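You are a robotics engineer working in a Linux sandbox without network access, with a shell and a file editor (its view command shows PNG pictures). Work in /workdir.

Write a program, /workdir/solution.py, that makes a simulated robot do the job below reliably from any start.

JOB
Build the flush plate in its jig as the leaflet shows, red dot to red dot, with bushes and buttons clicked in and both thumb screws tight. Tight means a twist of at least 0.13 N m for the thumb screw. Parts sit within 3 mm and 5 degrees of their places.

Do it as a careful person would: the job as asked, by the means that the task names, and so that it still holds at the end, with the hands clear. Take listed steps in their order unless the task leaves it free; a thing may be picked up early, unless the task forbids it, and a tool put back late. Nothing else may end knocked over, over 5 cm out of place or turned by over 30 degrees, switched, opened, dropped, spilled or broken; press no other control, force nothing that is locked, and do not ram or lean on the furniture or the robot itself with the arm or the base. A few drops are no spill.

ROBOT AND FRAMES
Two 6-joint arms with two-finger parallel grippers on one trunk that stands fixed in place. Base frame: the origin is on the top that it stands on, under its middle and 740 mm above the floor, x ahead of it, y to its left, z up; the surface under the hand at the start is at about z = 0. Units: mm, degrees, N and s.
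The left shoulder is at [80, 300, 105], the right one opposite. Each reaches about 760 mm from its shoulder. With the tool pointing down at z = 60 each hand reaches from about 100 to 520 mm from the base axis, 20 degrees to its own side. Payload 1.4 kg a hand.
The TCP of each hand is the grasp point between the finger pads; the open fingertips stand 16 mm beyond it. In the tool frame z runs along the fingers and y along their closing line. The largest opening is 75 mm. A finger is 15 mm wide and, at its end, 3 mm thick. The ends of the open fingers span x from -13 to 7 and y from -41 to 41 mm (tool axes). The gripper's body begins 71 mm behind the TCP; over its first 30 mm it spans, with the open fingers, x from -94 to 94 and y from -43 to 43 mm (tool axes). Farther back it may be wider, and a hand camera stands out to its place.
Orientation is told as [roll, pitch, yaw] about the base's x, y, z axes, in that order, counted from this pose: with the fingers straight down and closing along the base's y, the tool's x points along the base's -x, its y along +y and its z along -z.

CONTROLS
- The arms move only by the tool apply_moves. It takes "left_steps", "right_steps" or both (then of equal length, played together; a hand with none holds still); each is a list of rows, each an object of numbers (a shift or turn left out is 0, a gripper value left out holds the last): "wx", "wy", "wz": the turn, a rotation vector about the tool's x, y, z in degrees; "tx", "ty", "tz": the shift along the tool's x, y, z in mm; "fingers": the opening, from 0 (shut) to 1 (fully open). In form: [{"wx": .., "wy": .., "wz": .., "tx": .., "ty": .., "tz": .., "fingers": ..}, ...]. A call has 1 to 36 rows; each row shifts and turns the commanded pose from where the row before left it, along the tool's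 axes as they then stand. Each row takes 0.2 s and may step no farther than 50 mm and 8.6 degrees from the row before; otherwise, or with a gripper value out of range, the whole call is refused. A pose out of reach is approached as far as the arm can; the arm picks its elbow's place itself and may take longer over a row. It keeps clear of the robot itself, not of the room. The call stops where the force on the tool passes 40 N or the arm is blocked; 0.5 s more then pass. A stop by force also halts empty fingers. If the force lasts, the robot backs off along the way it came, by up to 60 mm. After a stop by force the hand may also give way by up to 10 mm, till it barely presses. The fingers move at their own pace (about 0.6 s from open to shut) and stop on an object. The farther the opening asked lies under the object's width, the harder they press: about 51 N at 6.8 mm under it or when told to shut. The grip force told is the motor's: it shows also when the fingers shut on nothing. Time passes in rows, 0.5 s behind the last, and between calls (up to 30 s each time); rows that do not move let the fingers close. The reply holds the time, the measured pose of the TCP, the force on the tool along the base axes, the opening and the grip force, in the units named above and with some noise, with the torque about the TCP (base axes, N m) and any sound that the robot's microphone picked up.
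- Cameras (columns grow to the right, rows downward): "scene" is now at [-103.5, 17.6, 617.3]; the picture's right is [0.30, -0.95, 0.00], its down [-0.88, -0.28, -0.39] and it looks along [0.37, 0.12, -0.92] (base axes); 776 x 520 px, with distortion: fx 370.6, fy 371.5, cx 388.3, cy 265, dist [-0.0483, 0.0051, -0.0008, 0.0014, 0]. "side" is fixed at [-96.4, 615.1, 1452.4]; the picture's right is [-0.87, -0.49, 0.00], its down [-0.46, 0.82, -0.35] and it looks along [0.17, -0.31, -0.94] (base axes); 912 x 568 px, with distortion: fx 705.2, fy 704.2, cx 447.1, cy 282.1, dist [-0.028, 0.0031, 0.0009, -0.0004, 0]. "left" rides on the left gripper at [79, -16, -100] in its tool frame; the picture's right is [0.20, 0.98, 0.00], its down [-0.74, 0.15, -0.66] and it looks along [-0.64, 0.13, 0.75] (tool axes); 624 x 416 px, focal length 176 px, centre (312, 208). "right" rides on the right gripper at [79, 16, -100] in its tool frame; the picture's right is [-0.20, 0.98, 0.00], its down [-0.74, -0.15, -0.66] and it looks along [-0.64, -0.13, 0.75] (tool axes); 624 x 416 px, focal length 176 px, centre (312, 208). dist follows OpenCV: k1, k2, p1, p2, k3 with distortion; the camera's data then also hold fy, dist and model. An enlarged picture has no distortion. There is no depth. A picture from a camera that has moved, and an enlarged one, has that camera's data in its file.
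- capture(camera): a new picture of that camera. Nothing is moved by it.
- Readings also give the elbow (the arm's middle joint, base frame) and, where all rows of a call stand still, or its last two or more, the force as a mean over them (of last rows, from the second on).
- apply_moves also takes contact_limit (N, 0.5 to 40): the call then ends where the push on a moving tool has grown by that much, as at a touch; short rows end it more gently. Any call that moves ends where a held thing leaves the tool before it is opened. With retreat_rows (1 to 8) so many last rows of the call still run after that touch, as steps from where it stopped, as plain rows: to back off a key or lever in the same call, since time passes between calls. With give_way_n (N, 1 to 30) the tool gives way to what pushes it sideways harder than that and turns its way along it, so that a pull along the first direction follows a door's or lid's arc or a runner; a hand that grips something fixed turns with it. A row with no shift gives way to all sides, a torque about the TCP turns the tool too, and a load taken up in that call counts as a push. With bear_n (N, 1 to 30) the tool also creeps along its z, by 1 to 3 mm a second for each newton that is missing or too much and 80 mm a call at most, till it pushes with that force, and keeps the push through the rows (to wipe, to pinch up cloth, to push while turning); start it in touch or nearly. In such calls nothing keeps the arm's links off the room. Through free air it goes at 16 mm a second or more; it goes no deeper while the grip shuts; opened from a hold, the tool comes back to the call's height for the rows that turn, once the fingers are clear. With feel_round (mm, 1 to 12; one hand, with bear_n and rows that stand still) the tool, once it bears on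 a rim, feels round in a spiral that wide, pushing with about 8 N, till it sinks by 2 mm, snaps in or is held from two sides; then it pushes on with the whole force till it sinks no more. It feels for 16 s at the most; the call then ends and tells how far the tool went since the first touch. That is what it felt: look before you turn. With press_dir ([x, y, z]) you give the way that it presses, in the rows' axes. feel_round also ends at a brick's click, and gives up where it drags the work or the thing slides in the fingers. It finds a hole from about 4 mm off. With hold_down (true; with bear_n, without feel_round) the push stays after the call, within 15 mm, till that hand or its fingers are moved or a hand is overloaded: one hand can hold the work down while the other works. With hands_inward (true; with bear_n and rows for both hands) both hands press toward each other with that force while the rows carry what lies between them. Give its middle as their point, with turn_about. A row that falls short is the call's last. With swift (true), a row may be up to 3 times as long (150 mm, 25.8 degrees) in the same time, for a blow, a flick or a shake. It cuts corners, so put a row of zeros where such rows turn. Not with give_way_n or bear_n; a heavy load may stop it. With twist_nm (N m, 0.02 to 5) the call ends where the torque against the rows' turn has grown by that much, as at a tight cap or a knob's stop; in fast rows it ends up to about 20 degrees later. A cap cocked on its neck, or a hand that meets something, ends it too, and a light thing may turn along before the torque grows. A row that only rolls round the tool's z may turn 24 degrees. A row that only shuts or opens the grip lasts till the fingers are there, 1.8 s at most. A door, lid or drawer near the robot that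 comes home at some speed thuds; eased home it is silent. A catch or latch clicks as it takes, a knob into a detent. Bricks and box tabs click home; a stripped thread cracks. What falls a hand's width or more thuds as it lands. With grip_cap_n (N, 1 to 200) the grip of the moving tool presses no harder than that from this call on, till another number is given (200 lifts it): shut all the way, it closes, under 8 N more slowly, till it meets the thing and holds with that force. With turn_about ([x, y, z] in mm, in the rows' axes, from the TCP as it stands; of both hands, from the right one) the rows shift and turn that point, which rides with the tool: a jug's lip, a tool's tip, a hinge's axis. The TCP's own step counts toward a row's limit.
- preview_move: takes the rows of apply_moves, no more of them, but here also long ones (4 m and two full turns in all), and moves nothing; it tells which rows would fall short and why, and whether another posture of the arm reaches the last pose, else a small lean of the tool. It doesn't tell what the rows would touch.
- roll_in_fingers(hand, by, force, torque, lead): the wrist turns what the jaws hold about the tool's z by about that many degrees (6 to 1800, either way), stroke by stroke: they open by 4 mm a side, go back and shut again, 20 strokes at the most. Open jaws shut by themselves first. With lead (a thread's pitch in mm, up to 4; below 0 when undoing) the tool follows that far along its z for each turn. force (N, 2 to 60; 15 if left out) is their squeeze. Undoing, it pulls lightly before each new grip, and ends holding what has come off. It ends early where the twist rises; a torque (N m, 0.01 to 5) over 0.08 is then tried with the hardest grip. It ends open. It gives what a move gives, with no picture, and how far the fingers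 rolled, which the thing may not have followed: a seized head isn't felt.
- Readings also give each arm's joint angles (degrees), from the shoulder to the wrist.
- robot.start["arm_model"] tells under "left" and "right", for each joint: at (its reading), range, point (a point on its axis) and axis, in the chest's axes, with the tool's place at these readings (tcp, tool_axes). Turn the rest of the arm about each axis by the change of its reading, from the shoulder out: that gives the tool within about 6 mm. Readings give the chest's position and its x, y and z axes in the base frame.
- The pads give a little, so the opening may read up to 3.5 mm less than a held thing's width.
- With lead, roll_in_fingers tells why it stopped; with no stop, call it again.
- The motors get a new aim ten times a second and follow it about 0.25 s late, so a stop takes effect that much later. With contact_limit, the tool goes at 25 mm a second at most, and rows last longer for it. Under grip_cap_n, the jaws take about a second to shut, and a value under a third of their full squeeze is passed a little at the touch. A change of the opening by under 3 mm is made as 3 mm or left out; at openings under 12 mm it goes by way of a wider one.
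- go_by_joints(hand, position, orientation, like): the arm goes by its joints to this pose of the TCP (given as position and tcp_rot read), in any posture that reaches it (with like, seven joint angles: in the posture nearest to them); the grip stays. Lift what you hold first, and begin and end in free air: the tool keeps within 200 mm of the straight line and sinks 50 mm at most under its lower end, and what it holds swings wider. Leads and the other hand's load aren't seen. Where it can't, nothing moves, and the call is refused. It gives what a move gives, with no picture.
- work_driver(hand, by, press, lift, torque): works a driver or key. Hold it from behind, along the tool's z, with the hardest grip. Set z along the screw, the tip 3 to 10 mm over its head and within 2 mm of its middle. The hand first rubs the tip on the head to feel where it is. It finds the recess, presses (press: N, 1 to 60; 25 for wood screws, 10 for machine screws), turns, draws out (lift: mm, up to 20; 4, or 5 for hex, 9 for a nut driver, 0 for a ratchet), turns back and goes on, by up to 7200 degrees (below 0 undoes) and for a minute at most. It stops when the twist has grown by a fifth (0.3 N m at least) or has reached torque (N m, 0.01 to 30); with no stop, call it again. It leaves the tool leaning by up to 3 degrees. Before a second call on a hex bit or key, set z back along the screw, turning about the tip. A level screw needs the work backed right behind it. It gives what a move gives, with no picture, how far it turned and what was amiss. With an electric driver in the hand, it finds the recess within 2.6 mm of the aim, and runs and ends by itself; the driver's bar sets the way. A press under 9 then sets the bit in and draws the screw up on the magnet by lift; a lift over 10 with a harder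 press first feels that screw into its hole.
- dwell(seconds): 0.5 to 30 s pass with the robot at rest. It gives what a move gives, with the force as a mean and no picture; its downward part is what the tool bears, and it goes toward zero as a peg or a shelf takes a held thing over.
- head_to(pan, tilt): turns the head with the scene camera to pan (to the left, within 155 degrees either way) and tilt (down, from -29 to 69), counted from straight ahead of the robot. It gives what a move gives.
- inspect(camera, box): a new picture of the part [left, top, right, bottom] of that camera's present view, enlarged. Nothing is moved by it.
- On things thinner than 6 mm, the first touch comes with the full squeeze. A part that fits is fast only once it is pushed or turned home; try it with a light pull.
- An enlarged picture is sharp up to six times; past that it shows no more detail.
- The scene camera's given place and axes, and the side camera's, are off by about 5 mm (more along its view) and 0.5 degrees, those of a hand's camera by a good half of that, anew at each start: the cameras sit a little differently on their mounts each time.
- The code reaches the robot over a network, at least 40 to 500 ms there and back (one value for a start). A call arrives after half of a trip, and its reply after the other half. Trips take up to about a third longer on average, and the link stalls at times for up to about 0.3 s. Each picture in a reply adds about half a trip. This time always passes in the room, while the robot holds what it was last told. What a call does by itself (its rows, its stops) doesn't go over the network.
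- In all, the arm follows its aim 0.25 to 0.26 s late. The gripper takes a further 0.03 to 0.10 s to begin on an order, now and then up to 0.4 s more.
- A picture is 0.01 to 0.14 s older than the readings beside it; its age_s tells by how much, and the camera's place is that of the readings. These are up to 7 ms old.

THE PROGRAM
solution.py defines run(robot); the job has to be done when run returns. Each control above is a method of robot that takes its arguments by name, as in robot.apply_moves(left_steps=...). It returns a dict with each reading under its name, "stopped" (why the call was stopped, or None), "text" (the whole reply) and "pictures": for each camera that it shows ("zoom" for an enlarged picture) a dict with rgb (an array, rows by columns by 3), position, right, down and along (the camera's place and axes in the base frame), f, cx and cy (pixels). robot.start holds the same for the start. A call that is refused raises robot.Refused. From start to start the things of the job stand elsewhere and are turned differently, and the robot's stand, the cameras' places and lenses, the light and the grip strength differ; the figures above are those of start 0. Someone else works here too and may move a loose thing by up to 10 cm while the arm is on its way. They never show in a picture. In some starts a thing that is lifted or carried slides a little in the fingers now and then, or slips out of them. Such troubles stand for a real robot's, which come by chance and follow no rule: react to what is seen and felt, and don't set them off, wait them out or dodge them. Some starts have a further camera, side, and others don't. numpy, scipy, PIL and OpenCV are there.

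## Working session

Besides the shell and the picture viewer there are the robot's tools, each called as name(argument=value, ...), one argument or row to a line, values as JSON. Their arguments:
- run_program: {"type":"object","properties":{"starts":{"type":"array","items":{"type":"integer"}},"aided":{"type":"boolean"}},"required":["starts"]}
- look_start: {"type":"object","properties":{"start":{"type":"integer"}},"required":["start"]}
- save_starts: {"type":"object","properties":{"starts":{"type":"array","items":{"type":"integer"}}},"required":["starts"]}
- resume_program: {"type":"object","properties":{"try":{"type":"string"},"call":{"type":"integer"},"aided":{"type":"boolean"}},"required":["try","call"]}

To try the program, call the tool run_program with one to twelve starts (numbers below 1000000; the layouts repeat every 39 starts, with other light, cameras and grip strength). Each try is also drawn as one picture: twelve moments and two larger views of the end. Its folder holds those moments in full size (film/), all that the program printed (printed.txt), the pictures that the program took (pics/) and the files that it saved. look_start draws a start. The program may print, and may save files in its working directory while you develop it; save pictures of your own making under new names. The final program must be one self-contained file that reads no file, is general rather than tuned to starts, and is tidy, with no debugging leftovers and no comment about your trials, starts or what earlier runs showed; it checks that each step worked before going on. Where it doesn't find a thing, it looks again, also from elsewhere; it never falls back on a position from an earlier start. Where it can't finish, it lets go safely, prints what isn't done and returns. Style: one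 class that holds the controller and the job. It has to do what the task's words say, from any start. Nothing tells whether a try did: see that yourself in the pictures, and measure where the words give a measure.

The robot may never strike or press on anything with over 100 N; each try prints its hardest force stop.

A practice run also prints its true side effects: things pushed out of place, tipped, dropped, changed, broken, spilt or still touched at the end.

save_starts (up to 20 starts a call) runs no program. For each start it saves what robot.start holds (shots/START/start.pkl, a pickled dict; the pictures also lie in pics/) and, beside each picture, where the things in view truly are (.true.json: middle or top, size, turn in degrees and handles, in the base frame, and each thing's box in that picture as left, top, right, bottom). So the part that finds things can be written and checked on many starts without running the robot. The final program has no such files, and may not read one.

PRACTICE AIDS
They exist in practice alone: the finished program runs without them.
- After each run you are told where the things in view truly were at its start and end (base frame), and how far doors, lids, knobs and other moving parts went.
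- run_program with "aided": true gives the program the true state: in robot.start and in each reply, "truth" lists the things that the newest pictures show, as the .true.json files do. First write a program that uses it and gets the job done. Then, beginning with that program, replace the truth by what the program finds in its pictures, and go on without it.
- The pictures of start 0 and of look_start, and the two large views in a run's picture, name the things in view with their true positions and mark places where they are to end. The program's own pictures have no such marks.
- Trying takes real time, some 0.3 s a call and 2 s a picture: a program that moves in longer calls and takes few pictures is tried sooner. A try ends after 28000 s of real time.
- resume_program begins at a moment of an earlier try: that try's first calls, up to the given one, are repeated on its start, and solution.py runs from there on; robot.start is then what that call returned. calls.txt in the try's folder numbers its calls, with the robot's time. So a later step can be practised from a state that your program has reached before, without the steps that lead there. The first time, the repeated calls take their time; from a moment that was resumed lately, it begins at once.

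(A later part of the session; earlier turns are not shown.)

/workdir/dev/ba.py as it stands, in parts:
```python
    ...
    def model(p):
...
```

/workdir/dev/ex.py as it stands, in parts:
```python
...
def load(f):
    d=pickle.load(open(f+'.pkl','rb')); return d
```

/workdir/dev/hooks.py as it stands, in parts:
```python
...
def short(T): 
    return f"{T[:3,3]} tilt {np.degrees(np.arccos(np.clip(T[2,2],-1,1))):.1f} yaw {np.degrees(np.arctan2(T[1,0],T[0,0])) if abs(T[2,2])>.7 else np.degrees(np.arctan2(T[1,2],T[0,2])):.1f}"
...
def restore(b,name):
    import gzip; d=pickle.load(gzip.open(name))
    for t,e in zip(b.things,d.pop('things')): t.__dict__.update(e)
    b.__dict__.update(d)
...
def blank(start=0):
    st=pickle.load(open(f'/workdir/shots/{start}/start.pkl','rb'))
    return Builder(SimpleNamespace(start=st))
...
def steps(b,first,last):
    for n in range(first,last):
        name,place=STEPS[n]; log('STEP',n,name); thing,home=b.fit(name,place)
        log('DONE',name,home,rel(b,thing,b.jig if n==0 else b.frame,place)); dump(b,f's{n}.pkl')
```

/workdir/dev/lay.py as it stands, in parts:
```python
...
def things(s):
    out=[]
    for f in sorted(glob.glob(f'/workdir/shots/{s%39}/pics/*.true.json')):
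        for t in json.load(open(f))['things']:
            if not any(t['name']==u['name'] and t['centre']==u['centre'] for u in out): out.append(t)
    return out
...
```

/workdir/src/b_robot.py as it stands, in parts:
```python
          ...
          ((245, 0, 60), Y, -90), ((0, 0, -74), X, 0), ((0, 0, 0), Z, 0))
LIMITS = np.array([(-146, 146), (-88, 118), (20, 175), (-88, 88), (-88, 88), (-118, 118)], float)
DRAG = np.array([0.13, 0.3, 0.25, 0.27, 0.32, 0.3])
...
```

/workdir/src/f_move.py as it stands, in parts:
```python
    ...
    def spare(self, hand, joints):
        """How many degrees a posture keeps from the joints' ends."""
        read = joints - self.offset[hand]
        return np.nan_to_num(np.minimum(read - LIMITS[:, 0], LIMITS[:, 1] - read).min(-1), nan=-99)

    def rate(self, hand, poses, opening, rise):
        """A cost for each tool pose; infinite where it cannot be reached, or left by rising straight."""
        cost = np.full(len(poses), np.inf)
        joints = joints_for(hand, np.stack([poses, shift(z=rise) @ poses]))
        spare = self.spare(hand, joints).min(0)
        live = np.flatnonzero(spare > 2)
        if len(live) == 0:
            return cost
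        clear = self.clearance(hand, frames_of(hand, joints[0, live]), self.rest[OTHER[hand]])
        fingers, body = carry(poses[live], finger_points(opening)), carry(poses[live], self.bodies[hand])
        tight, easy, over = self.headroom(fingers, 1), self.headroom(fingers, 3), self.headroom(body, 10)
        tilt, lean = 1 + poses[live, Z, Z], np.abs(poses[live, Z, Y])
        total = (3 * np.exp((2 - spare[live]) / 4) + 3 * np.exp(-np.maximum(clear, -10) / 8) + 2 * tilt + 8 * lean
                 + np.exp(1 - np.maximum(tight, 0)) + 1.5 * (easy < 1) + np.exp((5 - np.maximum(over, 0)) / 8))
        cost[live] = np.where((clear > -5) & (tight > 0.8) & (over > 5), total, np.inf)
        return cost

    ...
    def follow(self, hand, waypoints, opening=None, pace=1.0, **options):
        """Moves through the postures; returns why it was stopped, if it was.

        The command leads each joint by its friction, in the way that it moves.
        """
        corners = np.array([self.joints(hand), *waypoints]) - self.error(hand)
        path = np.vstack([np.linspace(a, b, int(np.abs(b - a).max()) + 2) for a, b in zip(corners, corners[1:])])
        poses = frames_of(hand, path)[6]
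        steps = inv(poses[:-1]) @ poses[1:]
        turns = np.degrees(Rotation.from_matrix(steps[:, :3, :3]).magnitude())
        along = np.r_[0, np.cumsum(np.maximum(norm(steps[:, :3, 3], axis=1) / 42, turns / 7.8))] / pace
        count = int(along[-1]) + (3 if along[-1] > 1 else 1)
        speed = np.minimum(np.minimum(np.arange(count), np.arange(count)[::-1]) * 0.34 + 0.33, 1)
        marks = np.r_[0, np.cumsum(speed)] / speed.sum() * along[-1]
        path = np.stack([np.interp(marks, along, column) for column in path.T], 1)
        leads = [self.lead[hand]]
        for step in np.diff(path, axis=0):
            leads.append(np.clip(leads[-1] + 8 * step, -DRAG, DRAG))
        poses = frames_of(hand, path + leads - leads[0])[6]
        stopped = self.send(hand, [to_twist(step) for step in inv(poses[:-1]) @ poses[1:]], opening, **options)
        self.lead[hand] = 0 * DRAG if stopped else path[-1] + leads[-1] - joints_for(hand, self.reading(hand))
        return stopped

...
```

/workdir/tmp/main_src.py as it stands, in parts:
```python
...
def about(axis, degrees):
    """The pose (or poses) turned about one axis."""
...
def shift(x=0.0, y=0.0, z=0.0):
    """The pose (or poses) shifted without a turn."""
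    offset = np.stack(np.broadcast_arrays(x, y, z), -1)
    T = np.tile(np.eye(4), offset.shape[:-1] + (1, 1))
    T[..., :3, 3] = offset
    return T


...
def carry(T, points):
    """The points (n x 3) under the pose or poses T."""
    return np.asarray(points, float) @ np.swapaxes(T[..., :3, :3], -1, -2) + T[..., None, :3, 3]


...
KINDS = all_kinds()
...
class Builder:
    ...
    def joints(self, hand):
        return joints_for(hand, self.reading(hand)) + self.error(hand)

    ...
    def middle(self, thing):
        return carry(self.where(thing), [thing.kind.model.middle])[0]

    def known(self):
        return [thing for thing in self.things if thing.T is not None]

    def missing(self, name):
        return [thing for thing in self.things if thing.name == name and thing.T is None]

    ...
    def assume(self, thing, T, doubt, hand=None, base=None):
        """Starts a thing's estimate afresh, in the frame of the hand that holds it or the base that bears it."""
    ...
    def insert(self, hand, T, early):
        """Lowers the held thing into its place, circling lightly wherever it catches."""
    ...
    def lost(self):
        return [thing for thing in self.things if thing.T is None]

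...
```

```bash
cd /workdir; cat src/g_job.py; cat dev/hooks.py dev/head.txt dev/build.py dev/p3.py dev/lg.sh dev/lay.py dev/mont.py; cat solution.py
```

```text
    # Handling

    def make_ready(self, hand):
        self.park(OTHER[hand])
        if hand not in self.calibrated:
            self.calibrate(hand)

    def hover(self, hand, T, least, opening=None):
        """Travels to a posture high enough over a tool pose; returns how high that is."""
        height = self.safe_height(hand, T, least)
        self.travel(hand, self.stair(hand, T, height, height)[0], opening)
        return height

    def lower(self, hand, T, high, low, opening=None, limit=12):
        """Goes straight down over a tool pose; returns whether something stopped it."""
        return self.follow(hand, self.stair(hand, T, high, low), opening, 0.3, contact_limit=limit)

    def sight(self, hand, thing, reach=4.0):
        """Looks closely at a thing; returns whether it is about where it was thought to be."""
        radius = thing.kind.model.radius
        return self.observe(self.look(hand, self.middle(thing), 1.2 * radius + 12), thing, reach)

    def confirm(self, hand, thing):
        """Makes sure of a thing's pose; if it has been moved, it is looked for around the hand."""
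        view = self.take_bearings(hand)
        if self.sight(hand, thing, 8):
            return True
        thing.T = None
        self.search(view)
        return False

    def take(self, thing, plan):
        """Picks a thing up; returns False if it turns out to lie otherwise than planned."""
        hand, planned = plan.hand, thing.T @ plan.grasp
        self.make_ready(hand)
        high = self.hover(hand, planned, 55, FULL_OPENING)
        if not self.confirm(hand, thing) or np.abs(to_twist(inv(planned) @ thing.T @ plan.grasp)).max() > 15:
            return False
        self.map_heights()
        openings = np.minimum(plan.width + np.array([24, 18, 14, 11, 8]), FULL_OPENING)
        opening = next((opening for opening in openings
                        if self.headroom(carry(thing.T @ plan.grasp, finger_points(opening)), 3) > 0), openings[-1])
        low = min(high, 5 - self.headroom(carry(thing.T @ plan.grasp, finger_points(0)), 3))
        self.move(hand, self.stair(hand, thing.T @ plan.grasp, high, low), opening, 0.6)
        if not self.sight(hand, thing):
            thing.T = None
            self.withdraw(hand)
            return False
        T = thing.T @ plan.grasp
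        self.settle(hand, shift(z=low) @ T, 2.5)
        self.lower(hand, T, low, 0)
        self.settle(hand, T, 1.5)
        self.grip(hand, 0, grip_cap_n=thing.kind.squeeze)
        if not -4.5 < self.opening(hand) - plan.width < 2:
            raise Setback(f"the fingers have not got hold of the {thing.name}")
        askew = to_twist(inv(self.tool(hand)) @ T) * (1, 0, 1, 0, 1, 0)
        self.assume(thing, from_twist(askew) @ inv(plan.grasp), IN_HAND, hand)
        T = self.tool(hand)
        self.move(hand, self.stair(hand, T, 0, self.safe_height(hand, T, plan.rise + 10)), pace=0.4)
        self.loosen(thing, SLIDE)
        if not self.sight(hand, thing):
            raise Setback(f"the {thing.name} does not sit in the fingers as it should")
        return True

    def bring(self, hand, base, place):
        """Brings the held thing just over its place on the base, or on the table if there is none.

        Returns the tool's pose for that place, and how far above it to let go.
        """
        thing = self.held(hand)
        kind = thing.kind
        entry, early = (kind.entry, kind.early) if base else (2, 0)

        def goal():
            return base.T @ place if base else place

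        self.map_heights()
        earlies, spins = np.repeat([0, early / 2, early], len(kind.spins)), np.tile(kind.spins, (3, 1, 1))
        poses = shift(z=earlies) @ goal() @ spins @ inv(thing.T)
        cost = self.rate(hand, poses, self.opening(hand) + 6, entry + 4 - early) + 0.08 * earlies
        cost += np.nan_to_num(np.abs(joints_for(hand, poses) - self.joints(hand)).max(-1)) / 300
        if cost.min() == np.inf:
            raise Setback(f"the {thing.name} cannot be put there as it is held")
        spin = spins[cost.argmin()]
        high = self.hover(hand, goal() @ spin @ inv(thing.T), entry + 22)
        self.loosen(thing, SLIDE)
        self.take_bearings(hand)
        for low in (entry + 8, entry + 2):
            view = self.look(hand, goal()[:3, 3] + (0, 0, entry), 1.2 * kind.model.radius + 30)
            if not all([self.observe(view, seen, 3) for seen in (base, thing) if seen]):
                raise Setback(f"the {thing.name} or its place is not seen")
            T = goal() @ spin @ inv(thing.T)
            self.move(hand, self.stair(hand, T, high, low), pace=0.5)
            high = low
        self.settle(hand, shift(z=low) @ T, 1.2)
        return T, earlies[cost.argmin()]

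    def height_over(self, hand, T):
        return self.tool(hand)[Z, 3] - T[Z, 3]

    def insert(self, hand, T, early):
        """Lowers the held thing into its place, circling lightly wherever it catches."""
        radii, caught = [1.5, 2.5, 3.5], False
        while (high := self.height_over(hand, T)) > early + 1.2 and radii:
            low = max(high - 7, early - 1.5)
            if caught:
                circle = about(Z, np.arange(0, 720, 45))[:, :2, 0] * np.linspace(1, 0.5, 16)[:, None] * radii.pop(0)
                path = [self.stair(hand, shift(*xy) @ T, low, low)[0] for xy in [*circle, (0, 0)]]
                self.follow(hand, path, pace=0.05)
            else:
                self.follow(hand, self.stair(hand, T, high, low), pace=0.2)
            caught = self.height_over(hand, T) > low + 2.5
        return self.height_over(hand, T) < early + 2

    def press(self, hand, T):
        """Aims ever deeper under a tool pose until something clicks, then eases off; returns whether it did."""
        depth, force, clicked = 4.0, 8.0, False
        while depth < 100 and force < 30 and not clicked:
            depth *= 1 + 7 / max(force, 7)
            stopped = self.follow(hand, self.stair(hand, T, -depth, -depth)[:1], pace=3)
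            force, clicked = np.inf if stopped else self.reply[hand + "_force"][Z], "snap" in self.reply.get("heard", "")
        self.follow(hand, [self.joints(hand)])
        return clicked

    def release(self, hand, gap=4):
        thing = self.held(hand)
        T = self.where(thing)
        self.follow(hand, [self.joints(hand)])
        self.grip(hand, self.opening(hand) + 2 + 2 * gap)
        self.assume(thing, T, (1, 1, 1, 2, 2, 2))

    # The job

    def lost(self):
        return [thing for thing in self.things if thing.T is None]

    def survey(self):
        """Finds the table and the things on it, with the arms first as they stand and then out of the way."""
        self.scan(LOOKALIKES[:2])
        for hand in HANDS:
            self.rest[hand] = self.folded(hand, 65)
            self.park(hand)
        self.scan()
        for _ in range(6):
            if self.lost():
                self.explore()

    def fetch(self, thing, base, place):
        """Gets the thing into a hand with a grasp that suits its place, by way of the table if need be."""
        for _ in range(6):
            plan = self.plan(thing, base.T @ place)
            if not self.take(thing, plan):
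                if thing.T is None:
                    raise Setback(f"the {thing.name} is not where it was")
            elif plan.stop is None:
                return plan.hand
            else:
                self.insert(plan.hand, *self.bring(plan.hand, None, plan.stop))
                self.release(plan.hand)
                self.withdraw(plan.hand)
                self.assume(thing, self.level(thing), resting(thing.kind, 2, 5))
        raise Setback(f"the {thing.name} cannot be got hold of")

    @staticmethod
    def level(thing):
        return thing.T

    def fit(self, name, place):
        """One step of the leaflet."""
        base = self.jig if name == "frame" else self.frame
        thing = min((thing for thing in self.known() if thing.name == name and not thing.built),
                    key=lambda thing: norm(self.middle(thing) - (base.T @ place)[:3, 3]))
        hand = self.fetch(thing, base, place)
        home = self.insert(hand, *self.bring(hand, base, place))
        if name == "bush":
            home = home and self.press(hand, self.tool(hand))
        self.release(hand)
        self.withdraw(hand)
        self.assume(thing, place, (1.5, 1.5, 1.5, 3, 3, 3), base=base)
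        thing.built = True
        self.take_bearings(hand)
        self.sight(hand, thing)
        return thing, home
import sys, os, pickle, time, traceback, functools, json
sys.path.insert(0,'/workdir/dev')
import build, types
M=types.ModuleType('main'); sys.modules['main']=M
SRC=build.source().replace('                if merit - kind.merit > best:','                NOTE(merit,name,score,T[2,2])\n                if merit - kind.merit > best:'); M.NOTE=lambda *a:N['merits'].append(a); open('main_src.py','w').write(SRC); exec(compile(SRC,os.path.abspath('main_src.py'),'exec'),M.__dict__)
from main import *
cv2.setNumThreads(1)
np.set_printoptions(precision=1,suppress=True,linewidth=200)
LOG=open('log.txt','w'); REC=open('rec.pkl','wb'); N=dict(calls=0,pic=0); CUR=[None]
def log(*a):
    b=CUR[0]; print(f"[{N['calls']:4d} {b.reply['clock'] if b else 0:6.1f}]",*a,file=LOG,flush=True)
class Spy:
    def __init__(s,robot): s._r=robot; s.start=robot.start; s.Refused=robot.Refused
    def __getattr__(s,k):
        f=getattr(s._r,k)
        def g(**kw):
            N['calls']+=1; r=f(**kw)
            if 'truth' in r: N['truth']=r['truth']
            pickle.dump((k,kw,{a:({c:{x:y for x,y in p.items() if x!='rgb'} for c,p in v.items()} if a=='pictures' else v) for a,v in r.items() if a not in('text','arm_model')}),REC); REC.flush()
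            if k not in('capture','inspect','head_to'):
                h=kw.get('hand') or('left' if 'left_steps' in kw else 'right')
                extra={a:b for a,b in r.items() if a not in s.start and a not in('truth',) and 'joints allow' not in a and 'mean force' not in a}
                opts={a:b for a,b in kw.items() if not a.endswith('_steps') and a not in('hand','press_dir')}
                rows=kw.get(h+'_steps',[])
                log(' ',k[:5],h[0],len(rows),opts or '',f"f={rows[0]['fingers']*75:.0f}" if rows and 'fingers' in rows[0] else '','->',np.array(r[h+'_position']),'F',np.array(r[h+'_force']),'w',r[h+'_grip_width'],r[h+'_grip_force'],r['stopped'] or '',extra or '')
            return r
        return g
_view_of=M.view_of
def view_of2(pic,cam,cast):
    v=_view_of(pic,cam,cast); N['pic']+=1; v.n=N['calls']; v.im=pic['rgb'][:,:,::-1].copy(); return v
M.view_of=view_of2
def overlay(view,model,T,colour,blk=()):
    for u in project(view,carry(T,visible_edges(view,model,T,blk)[:,:3])): cv2.circle(view.im,tuple(np.round(u*16).astype(int)),14,colour,-1,cv2.LINE_AA,4)
    os.makedirs('o',exist_ok=True); cv2.imwrite(f'o/{view.n:04d}.jpg',view.im,[1,92])
def short(T): 
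    return f"{T[:3,3]} tilt {np.degrees(np.arccos(np.clip(T[2,2],-1,1))):.1f} yaw {np.degrees(np.arctan2(T[1,0],T[0,0])) if abs(T[2,2])>.7 else np.degrees(np.arctan2(T[1,2],T[0,2])):.1f}"
def wrap(name):
    def deco(post):
        f=getattr(Builder,name)
        @functools.wraps(f)
        def g(self,*a,**k): return post(f,self,*a,**k)
        setattr(Builder,name,g)
    return deco
@wrap('__init__')
def _(f,self,robot): CUR[0]=None; f(self,robot); CUR[0]=self
@wrap('match')
def _(f,self,view,thing,*a,**k):
    if not hasattr(thing,'hand'): thing.hand=None
    r=f(self,view,thing,*a,**k); N['fit']=r; r.eye=view.eye.copy(); return r
@wrap('observe')
def _(f,self,view,thing,*a,**k):
    r=f(self,view,thing,*a,**k); fit=N['fit']; view.eye=fit.eye
    overlay(view,thing.kind.model,fit.T,(255,255,0) if r else (0,0,255),self.blockers(view,thing,fit.T)); view.eye=self.eye(view)
    log('see',view.camera[0],thing.name,'held' if thing.hand else '','OK' if r else 'NO',f'sup {fit.support:.2f} seen {fit.seen:.2f} chi {fit.x@fit.x:.1f} d',fit.x@fit.basis,short(self.where(thing)))
    return r
@wrap('recognise')
def _(f,self,view,hint,names):
    N['merits']=[]; r=f(self,view,hint,names); log('recognise',view.n,hint[:2],names[0],'->',r[0],short(r[1]) if r[0] else '',' '.join(f'{n}:{m:.2f}({a:.2f},{z:.0f})' for m,n,a,z in sorted(N['merits'])[::-1][:3])); os.makedirs('o',exist_ok=True); cv2.imwrite(f'o/{view.n:04d}.jpg',view.im,[1,92]); return r
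@wrap('plan')
def _(f,self,thing,goal):
    t=time.process_time(); p=f(self,thing,goal); T=thing.T@p.grasp
    log('PLAN',thing.name,short(thing.T),p.hand,f'cost {p.cost:.1f} rise {p.rise:.0f} w {p.width} q',joints_for(p.hand,T),'tilt',round(np.degrees(np.arccos(-T[2,2]))),'via '+short(p.stop) if p.stop is not None else '',f'{time.process_time()-t:.1f}s'); return p
def dump(b,name):
    d={k:v for k,v in b.__dict__.items() if k not in('robot','heights','reply','things','jig','rack','frame','lenses')}
    d['things']=[{k:v for k,v in t.__dict__.items() if k!='kind'} for t in b.things]
    d['lenses']={c:SimpleNamespace(**{k:x for k,x in v.__dict__.items() if k not in('tone','classes','im')}) for c,v in b.lenses.items()}
    d['reply']={k:v for k,v in b.reply.items() if k not in('pictures','arm_model')}
    import gzip; pickle.dump(d,gzip.open(name,'wb',1))
def restore(b,name):
    import gzip; d=pickle.load(gzip.open(name))
    for t,e in zip(b.things,d.pop('things')): t.__dict__.update(e)
    b.__dict__.update(d)
def maps(b,name):
    b.map_heights(); h=b.heights[1][::5,::5]
    im=np.dstack([b.not_green*90+(b.room<1)*80,b.green*110+b.table*40,np.clip(h*5.,0,255)+(h>0)*60]).clip(0,255).astype(np.uint8)
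    cv2.imwrite(name,im.transpose(1,0,2)[::-1,::-1])
def blank(start=0):
    st=pickle.load(open(f'/workdir/shots/{start}/start.pkl','rb'))
    return Builder(SimpleNamespace(start=st))
def load_pic(f):
    d=json.load(open(f[:-4]+'.json')); d['rgb']=cv2.imread(f)[:,:,::-1].copy(); return d
def resumed(robot,pkl):
    """Builder restored from a dump; the resumed robot.start supplies the readings."""
    st=pickle.load(open('/workdir/shots/0/start.pkl','rb'))
    spy=Spy(robot); real=spy.start; spy.start=st; b=Builder(spy); spy.start=real
    restore(b,'/workdir/runs/'+pkl)
    if 'left_position' in real: b.reply=real
    N['calls']=b.__dict__.get('ncalls',0)
    return b
_dump=dump
def dump(b,name): b.ncalls=N['calls']; _dump(b,name); log('DUMP',name)
def rel(b,thing,base,place):
    T=inv(base.T@place)@b.where(thing); return f"{T[:3,3]} tilt {np.degrees(np.arccos(min(1,T[2,2]))):.1f} yaw {np.degrees(np.arctan2(T[1,0],T[0,0])):.1f}"
def guard(f):
    def run(robot):
        try: f(robot)
        except Exception: print(traceback.format_exc()[-700:]); log(traceback.format_exc()[-300:])
        print('cpu',round(time.process_time()),'calls',N['calls'])
    return run
@wrap('insert')
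def _(f,self,hand,T,early):
    log('INSERT from',to_twist(inv(T)@self.tool(hand)),'early',early); r=f(self,hand,T,early); log('INSERTED',r,self.tool(hand)[:3,3]-T[:3,3]); return r
def steps(b,first,last):
    for n in range(first,last):
        name,place=STEPS[n]; log('STEP',n,name); thing,home=b.fit(name,place)
        log('DONE',name,home,rel(b,thing,b.jig if n==0 else b.frame,place)); dump(b,f's{n}.pkl')
import os; os.environ['OPENBLAS_NUM_THREADS']='1'; os.environ['OMP_NUM_THREADS']='1'
import sys; sys.path.insert(0,'/workdir/dev')
from hooks import *
import glob
def source(): return ''.join(open(f).read() for f in sorted(glob.glob('/workdir/src/[a-z]_*.py')))
if __name__=='__main__': open('/workdir/dev/main.py','w').write(source())
import sys,glob; sys.path.insert(0,'/workdir/dev')
from hooks import *
def records(run):
    f=open(f'/workdir/runs/{run}/rec.pkl','rb'); out=[]
    try:
        while True: out.append(pickle.load(f))
    except EOFError: return out
def rd(r,h):
    a,b,c=r[h+'_tcp_rot']; return shift(*r[h+'_position'])@about(Z,c)@about(Y,b)@about(X,a)@DOWN
if __name__=='__main__':
  run,h,n0,lo,hi=sys.argv[1],sys.argv[2],*map(int,sys.argv[3:6])
  cmd=None
  np.set_printoptions(precision=2)
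  for n,(k,kw,r) in enumerate(records(run),n0+1):
    if 'left_position' not in r: continue
    if cmd is None: cmd=rd(r,h)
    elif h+'_steps' in kw:
        for row in kw[h+'_steps']: cmd=cmd@from_twist(np.array([row.get(x,0) for x in('tx','ty','tz','wx','wy','wz')]))
        q=joints_for(h,rd(r,h))
        if lo<=n<=hi: print(n,len(kw[h+'_steps']),q.round(1),'lead',joints_for(h,cmd)-q,(cmd[:3,3]-rd(r,h)[:3,3]).round(1),r[h+'_force'],[v for a,v in r.items() if 'reach' in a or 'short' in a])
        if r['stopped']: print(r['stopped']); cmd=rd(r,h)
#!/bin/bash
# lg.sh rundir pattern [width]
grep -E "$2" /workdir/runs/$1/log.txt | sed -E 's/ +/ /g; s/\[ /[/g; s/ \]/]/g' | cut -c1-${3:-150}
import json,glob,numpy as np
def things(s):
    out=[]
    for f in sorted(glob.glob(f'/workdir/shots/{s%39}/pics/*.true.json')):
        for t in json.load(open(f))['things']:
            if not any(t['name']==u['name'] and t['centre']==u['centre'] for u in out): out.append(t)
    return out
if __name__=='__main__':
    from collections import Counter
    print(Counter(t['name'] for s in range(39) for t in things(s)))
    for s in range(39):
        L=things(s)
        print(s,len(L),' '.join(f"{t['name'][:5]}({t['centre'][0]:.0f},{t['centre'][1]:.0f},{t['yaw']:.0f})" for t in L if t['name'][:4] in('back','face','asse','jig','part','leaf','inst') or 'jig' in t['name']))
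import sys,cv2,numpy as np
out,cols,scale=sys.argv[1],int(sys.argv[2]),float(sys.argv[3])
ims=[]
for f in sys.argv[4:]:
    im=cv2.imread(f)
    if im is None: print('missing',f); continue
    if not ims: H,W=int(im.shape[0]*scale),int(im.shape[1]*scale)
    k=min(W/im.shape[1],H/im.shape[0]); r=cv2.resize(im,None,fx=k,fy=k,interpolation=cv2.INTER_AREA if k<1 else cv2.INTER_CUBIC)[:H,:W]
    im=np.zeros((H,W,3),np.uint8); im[:r.shape[0],:r.shape[1]]=r
    cv2.putText(im,f.split('/')[-1][:-4],(3,13),0,.45,(0,255,255),1); ims.append(im)
while len(ims)%cols: ims.append(ims[0]*0)
cv2.imwrite('/workdir/v/'+out+'.png',np.vstack([np.hstack(ims[i:i+cols]) for i in range(0,len(ims),cols)]))
import os; os.environ['OPENBLAS_NUM_THREADS']='1'; os.environ['OMP_NUM_THREADS']='1'
import sys; sys.path.insert(0,'/workdir/dev')
from hooks import *
@guard
def run(robot):
    b=resumed(robot,'014_start0/frame.pkl'); h='right'; np.set_printoptions(precision=2)
    cmd=joints_for(h,b.reading(h))
    def go(q,n):
        nonlocal cmd
        P=frames_of(h,np.linspace(cmd,q,n+1))[6]; b.send(h,[to_twist(x) for x in inv(P[:-1])@P[1:]]); cmd=np.array(q,float)
        m=joints_for(h,b.reading(h)); log('Q',n,cmd,'lead',cmd-m,b.reply[h+'_force'],b.reply[h+'_moment'])
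    go([0,20,80,70,0,0],14)
    for j4 in (78,82,85,88,91,85,78): go([0,20,80,j4,0,0],2)
    for q in ([0,45,45,75,0,0],[0,52,35,75,0,0],[0,56,28,75,0,0],[0,60,22,75,0,0],[0,56,28,75,0,0],[0,56,28,80,0,0],[0,56,28,85,0,0],[0,56,28,80,0,0],[0,45,45,75,0,0]): go(q,4)
    go([-20,10,105,52,0,0],10); go([20,56,28,85,0,0],11); go([20,56,28,85,0,0],5); go([20,50,40,75,0,0],4)
```

View /workdir/start0/pics/000_scene.png

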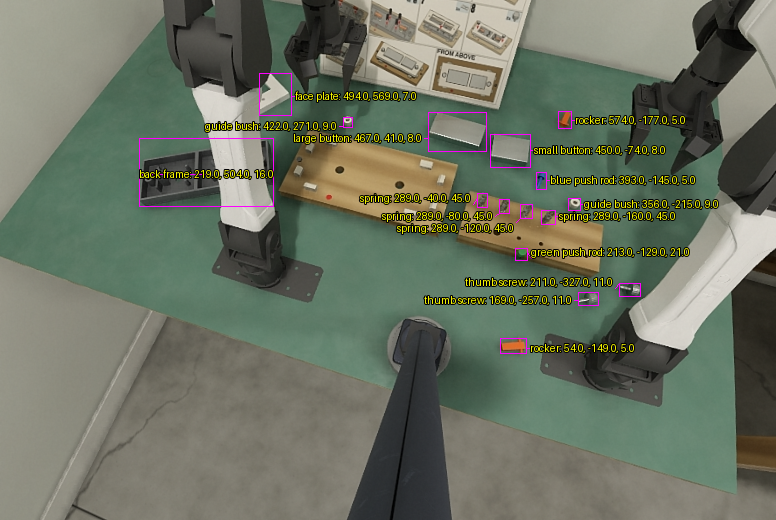

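```bash
cd /workdir; ls v | head -100; ls runs; python3 -c "
import sys; sys.path.insert(0,'dev')
from lay import *
for t in things(0): print({k:v for k,v in t.items() if k!='box'})
"
```

```text
a.png
b.png
cal6.pkl
f00.png
f01.png
f02.png
f03.png
framecams.pkl
m0.png
m1.png
m2.png
m22.png
010_start0
010_start2
010_start22
010_start26
010_start33
010_start37
010_start8
010_start9
011_start45
011_start6
011_start84
012_start0
012_start2
012_start22
012_start6
013_start0
013_start2
013_start22
013_start6
014_start0
018_start0
019_start0
022_start0
023_start0
{'name': 'back frame', 'centre': [219.0, 504.0, 16.0], 'size': [260.0, 100.0, 32.0], 'yaw': 118.0, 'tilt': 0, 'foot_top_z': [0.0, 33.0]}
{'name': 'face plate', 'centre': [494.0, 569.0, 7.0], 'size': [270.0, 110.0, 14.0], 'yaw': 56.0, 'tilt': 0, 'foot_top_z': [0.0, 14.0]}
{'name': 'blue push rod', 'centre': [393.0, -145.0, 5.0], 'size': [14.0, 14.0, 35.0], 'yaw': 85.0, 'tilt': 81, 'foot_top_z': [-6.0, 16.0]}
{'name': 'rocker', 'centre': [54.0, -149.0, 5.0], 'size': [38.0, 24.0, 9.0], 'yaw': -70.0, 'tilt': 0, 'foot_top_z': [0.0, 9.0]}
{'name': 'green push rod', 'centre': [213.0, -129.0, 21.0], 'size': [14.0, 14.0, 35.0], 'yaw': 71.0, 'tilt': 4, 'foot_top_z': [3.0, 39.0]}
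{'name': 'rocker', 'centre': [574.0, -177.0, 5.0], 'size': [38.0, 24.0, 9.0], 'yaw': 170.0, 'tilt': 0, 'foot_top_z': [0.0, 9.0]}
{'name': 'spring', 'centre': [289.0, -40.0, 45.0], 'size': [14.0, 14.0, 31.0], 'yaw': -90.0, 'tilt': 0, 'foot_top_z': [30.0, 61.0]}
{'name': 'spring', 'centre': [289.0, -80.0, 45.0], 'size': [14.0, 14.0, 31.0], 'yaw': -90.0, 'tilt': 0, 'foot_top_z': [30.0, 61.0]}
{'name': 'spring', 'centre': [289.0, -120.0, 45.0], 'size': [14.0, 14.0, 31.0], 'yaw': -90.0, 'tilt': 0, 'foot_top_z': [30.0, 61.0]}
{'name': 'spring', 'centre': [289.0, -160.0, 45.0], 'size': [14.0, 14.0, 31.0], 'yaw': -90.0, 'tilt': 0, 'foot_top_z': [30.0, 61.0]}
{'name': 'guide bush', 'centre': [422.0, 271.0, 9.0], 'size': [18.0, 18.0, 18.0], 'yaw': -48.0, 'tilt': 0, 'foot_top_z': [0.0, 18.0]}
{'name': 'thumb screw', 'centre': [169.0, -257.0, 11.0], 'size': [22.0, 22.0, 30.0], 'yaw': 120.0, 'tilt': 90, 'foot_top_z': [0.0, 22.0]}
{'name': 'large button', 'centre': [467.0, 41.0, 8.0], 'size': [109.0, 59.0, 16.0], 'yaw': -93.0, 'tilt': 0, 'foot_top_z': [0.0, 16.0]}
{'name': 'guide bush', 'centre': [356.0, -215.0, 9.0], 'size': [18.0, 18.0, 18.0], 'yaw': 65.0, 'tilt': 0, 'foot_top_z': [0.0, 18.0]}
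{'name': 'thumb screw', 'centre': [211.0, -327.0, 11.0], 'size': [22.0, 22.0, 30.0], 'yaw': 93.0, 'tilt': 90, 'foot_top_z': [0.0, 22.0]}
{'name': 'small button', 'centre': [450.0, -74.0, 8.0], 'size': [75.0, 59.0, 16.0], 'yaw': 94.0, 'tilt': 0, 'foot_top_z': [0.0, 16.0]}
```

```bash
cd /workdir; ls tmp pics | head -60; ls runs/010_start0 runs/010_start0/pics | head -40
```

```text
pics:

tmp:
log.txt
main_src.py
o
rec.pkl
t.py
runs/010_start0:
calls.txt
film.png
gleft00.pkl
gleft00.png
gleft05.pkl
gleft05.png
gleft10.pkl
gleft10.png
gright00.pkl
gright00.png
gright05.pkl
gright05.png
gright10.pkl
gright10.png
pics
printed.txt
s0.pkl
s0.png
s00.pkl
s00.png
s01.pkl
s01.png
s02.pkl
s02.png
s03.pkl
s03.png
s1.pkl
s1.png
s10.pkl
s10.png
s11.pkl
s11.png
s12.pkl
s12.png
s13.pkl
s13.png
s2.pkl
s2.png
s20.pkl
```

```bash
cd /workdir; cat runs/010_start0/calls.txt | cut -c1-140 | head -50; ls runs/010_start0/pics | tr '\n' ' '
```

```text
1 1.2 s apply_moves
2 3.5 s go_by_joints
3 4.6 s apply_moves
4 6.9 s go_by_joints
5 8.4 s head_to
6 8.6 s capture
7 8.9 s inspect
8 9.1 s inspect
9 9.4 s inspect
10 9.7 s inspect
11 11.4 s head_to
12 11.6 s capture
13 11.9 s inspect
14 12.1 s inspect
15 12.4 s inspect
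16 12.7 s inspect
17 14.5 s head_to
18 14.7 s capture
19 14.9 s inspect
20 15.2 s inspect
21 15.4 s inspect
22 15.7 s inspect
23 17.4 s go_by_joints
24 18.3 s apply_moves
25 18.4 s inspect
26 19.8 s apply_moves
27 20.0 s inspect
28 21.2 s apply_moves
29 21.4 s inspect
30 23.1 s go_by_joints
31 23.9 s apply_moves
32 24.1 s inspect
33 25.3 s apply_moves
34 25.5 s inspect
35 26.6 s apply_moves
36 26.8 s inspect
000_left.json 000_left.png 000_right.json 000_right.png 000_scene.json 000_scene.png 000_side.json 000_side.png 007_scene.json 007_scene.png 008_zoom.json 008_zoom.png 009_zoom.json 009_zoom.png 010_zoom.json 010_zoom.png 011_zoom.json 011_zoom.png 013_scene.json 013_scene.png 014_zoom.json 014_zoom.png 015_zoom.json 015_zoom.png 016_zoom.json 016_zoom.png 017_zoom.json 017_zoom.png 019_scene.json 019_scene.png 020_zoom.json 020_zoom.png 021_zoom.json 021_zoom.png 022_zoom.json 022_zoom.png 023_zoom.json 023_zoom.png 026_zoom.json 026_zoom.png 029_zoom.json 029_zoom.png 031_zoom.json 031_zoom.png 034_zoom.json 034_zoom.png 037_zoom.json 037_zoom.png 039_zoom.json 039_zoom.png 
```

```bash
cd /workdir/tmp; cat > t.py <<'E'
import sys; sys.path.insert(0,'/workdir/dev')
from hooks import *
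from lay import things
for s in (0,22):
    b=blank(s); restore(b,f'/workdir/runs/013_start{s}/cal.pkl')
    L=things(s)
    for t in b.known():
        m=b.middle(t); u=min(L,key=lambda u:norm(m-u['centre']))
        print(t.name,short(t.T),'|',u['centre'],u['yaw'],u['tilt'])
E
python3 t.py
```

```text
jig [296.9 177.9   0.4] tilt 0.1 yaw -90.1 | [422.0, 271.0, 9.0] -48.0 0
rack [ 265.8 -142.     0.9] tilt 0.2 yaw -90.2 | [289.0, -160.0, 45.0] -90.0 0
frame [218.8 504.3   0.4] tilt 0.3 yaw 117.7 | [219.0, 504.0, 16.0] 118.0 0
bush [426.1 270.7   7.9] tilt 0.6 yaw -1.8 | [422.0, 271.0, 9.0] -48.0 0
bush [ 358.3 -217.4    7.8] tilt 0.6 yaw -2.3 | [356.0, -215.0, 9.0] 65.0 0
blue rod [ 403.6 -148.7    6.9] tilt 80.8 yaw -7.2 | [393.0, -145.0, 5.0] 85.0 81
green rod [ 213.7 -130.6   29.8] tilt 3.6 yaw -4.2 | [213.0, -129.0, 21.0] 71.0 4
rocker [  60.  -164.3    4.2] tilt 1.7 yaw -69.4 | [54.0, -149.0, 5.0] -70.0 0
rocker [ 563.9 -177.7    4.6] tilt 3.2 yaw 168.9 | [574.0, -177.0, 5.0] 170.0 0
spring [298.3 -35.3  29.8] tilt 0.2 yaw -89.9 | [289.0, -40.0, 45.0] -90.0 0
spring [298.4 -75.3  30. ] tilt 0.2 yaw -89.9 | [289.0, -80.0, 45.0] -90.0 0
spring [ 298.4 -115.3   30.1] tilt 0.2 yaw -89.9 | [289.0, -120.0, 45.0] -90.0 0
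spring [ 298.5 -155.3   30.2] tilt 0.2 yaw -89.9 | [289.0, -160.0, 45.0] -90.0 0
plate [494.  569.2  -0.2] tilt 0.2 yaw 55.8 | [494.0, 569.0, 7.0] 56.0 0
screw [ 211.4 -331.8   10.8] tilt 93.8 yaw -85.4 | [211.0, -327.0, 11.0] 93.0 90
screw [ 170.6 -261.8   11. ] tilt 90.1 yaw -60.1 | [169.0, -257.0, 11.0] 120.0 90
large button [471.6  39.2  -0.5] tilt 0.6 yaw 86.7 | [467.0, 41.0, 8.0] -93.0 0
small button [455.4 -76.   -0.4] tilt 0.5 yaw 93.8 | [450.0, -74.0, 8.0] 94.0 0
jig [406.7 204.3   0.5] tilt 0.1 yaw -134.7 | [246.0, 247.0, 9.0] -140.0 0
rack [160.   -2.6   0.8] tilt 0.2 yaw -134.6 | [190.0, -6.0, 45.0] -135.0 0
frame [424.2 440.   -0. ] tilt 0.0 yaw 2.6 | [425.0, 435.0, 16.0] 2.0 0
bush [283.9 -30.1   8. ] tilt 0.1 yaw -6.2 | [282.0, -32.0, 9.0] 30.0 0
bush [246.6 250.8   7.9] tilt 0.9 yaw 0.2 | [246.0, 247.0, 9.0] -140.0 0
blue rod [  45.2 -132.6    7. ] tilt 79.9 yaw -12.2 | [36.0, -131.0, 5.0] 76.0 81
green rod [98.6 61.   6.9] tilt 81.1 yaw 107.4 | [101.0, 52.0, 5.0] -165.0 81
rocker [435.7 -31.8   4.4] tilt 1.3 yaw 82.2 | [432.0, -49.0, 5.0] 83.0 0
rocker [183.9 150.7   4.2] tilt 2.0 yaw -9.8 | [169.0, 150.0, 5.0] -11.0 0
spring [254.2  48.8  30.2] tilt 0.1 yaw -135.0 | [247.0, 50.0, 45.0] -135.0 0
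spring [225.9  20.5  30.1] tilt 0.1 yaw -135.0 | [218.0, 22.0, 45.0] -135.0 0
spring [197.7  -7.8  30. ] tilt 0.1 yaw -135.0 | [190.0, -6.0, 45.0] -135.0 0
spring [169.4 -36.1  30. ] tilt 0.1 yaw -135.0 | [162.0, -35.0, 45.0] -135.0 0
plate [715.  399.5  -0.1] tilt 0.0 yaw -116.3 | [714.0, 393.0, 7.0] -117.0 0
screw [246.8  99.5  41.8] tilt 174.9 yaw -169.9 | [263.0, 102.0, 15.0] 105.0 180
screw [287.9  23.9  11.1] tilt 91.9 yaw -126.0 | [288.0, 24.0, 11.0] 52.0 90
large button [589.2 123.8  -0.1] tilt 0.6 yaw 36.0 | [586.0, 119.0, 8.0] 36.0 0
small button [ 165.7 -158.8   -0.7] tilt 0.7 yaw 151.7 | [162.0, -159.0, 8.0] 151.0 0
```

```bash
cd /workdir; python3 - <<'E'
import re
p='src/b_robot.py'; s=open(p).read()
s=s.replace("(20, 175), (-88, 88), (-88, 88), (-118, 118)]","(28, 175), (-84, 84), (-86, 86), (-118, 118)]")
open(p,'w').write(s)
p='src/f_move.py'; s=open(p).read()
s=s.replace("""        total = (3 * np.exp((2 - spare[live]) / 4) + 3 * np.exp(-np.maximum(clear, -10) / 8) + 2 * tilt + 8 * lean
                 + np.exp(1 - np.maximum(tight, 0)) + 1.5 * (easy < 1) + np.exp((5 - np.maximum(over, 0)) / 8))""",
"""        total = (2 * np.exp((2 - spare[live]) / 4) + 3 * np.exp((30 - joints[0, live, 2]) / 15) + 2 * tilt + 8 * lean
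                 + 3 * np.exp(-np.maximum(clear, -10) / 8) + np.exp(1 - np.maximum(tight, 0)) + 1.5 * (easy < 1)
                 + np.exp((5 - np.maximum(over, 0)) / 8))""")
s=s.replace("""        along = np.r_[0, np.cumsum(np.maximum(norm(steps[:, :3, 3], axis=1) / 42, turns / 7.8))] / pace""",
"""        rows = norm(steps[:, :3, 3], axis=1) / 42, turns / 7.8, np.abs(np.diff(path, axis=0)).max(1) / 8
        along = np.r_[0, np.cumsum(np.max(rows, 0))] / pace""")
open(p,'w').write(s)
E
cat > dev/off.py <<'E'
import sys; sys.path.insert(0,'/workdir/dev')
from hooks import *
from lay import things
NAMES={'back frame':'frame','face plate':'plate','blue push rod':'blue rod','green push rod':'green rod','guide bush':'bush','thumb screw':'screw'}
def true_pose(u):
    name=NAMES.get(u['name'],u['name']); k=KINDS[name]; yaw,tilt=u['yaw'],u['tilt']
    if 45<tilt<135: R=about(Z,yaw+(180 if name=='screw' else -90))@about(Y,tilt)
    else: R=about(Z,yaw)@about(Y,tilt if tilt>20 else 0)
    T=shift(*u['centre'])@R@shift(*-k.model.middle)
    low=carry(T,k.model.corners)[:,2].min()
    if abs(low)<2.5: T=shift(z=-low)@T
    return name,T
def scenario(s):
    b=blank(s); L=things(s)
    for u in L:
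        name,T=true_pose(u)
        if b.missing(name): b.assume(b.missing(name)[0],T,(1,)*6)
    return b
if __name__=='__main__':
    for s in range(39):
        b=scenario(s); print(s,[t.name for t in b.lost()],[ (u['centre'],u['yaw']) for u in things(s) if u['name']=='spring'][::3])
E
cd tmp; python3 ../dev/off.py; grep -l jig ../shots/0/pics/*.true.json; python3 -c "
import json;d=json.load(open('../shots/0/pics/000_scene.true.json'));print([k for k in d]); print({k:v for k,v in d.items() if k!='things'})"
```

```text
0 ['jig', 'rack'] [([289.0, -40.0, 45.0], -90.0), ([289.0, -160.0, 45.0], -90.0)]
1 ['jig', 'rack'] [([289.0, 60.0, 45.0], -90.0), ([289.0, -60.0, 45.0], -90.0)]
['time_s', 'things']
{'time_s': 0.0}Traceback (most recent call last):
  File "/workdir/tmp/../dev/off.py", line 21, in <module>
    b=scenario(s); print(s,[t.name for t in b.lost()],[ (u['centre'],u['yaw']) for u in things(s) if u['name']=='spring'][::3])
  File "/workdir/tmp/../dev/off.py", line 16, in scenario
    name,T=true_pose(u)
           ~~~~~~~~~^^^
  File "/workdir/tmp/../dev/off.py", line 6, in true_pose
    name=NAMES.get(u['name'],u['name']); k=KINDS[name]; yaw,tilt=u['yaw'],u['tilt']
                                           ~~~~~^^^^^^
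KeyError: 'parts board'
```

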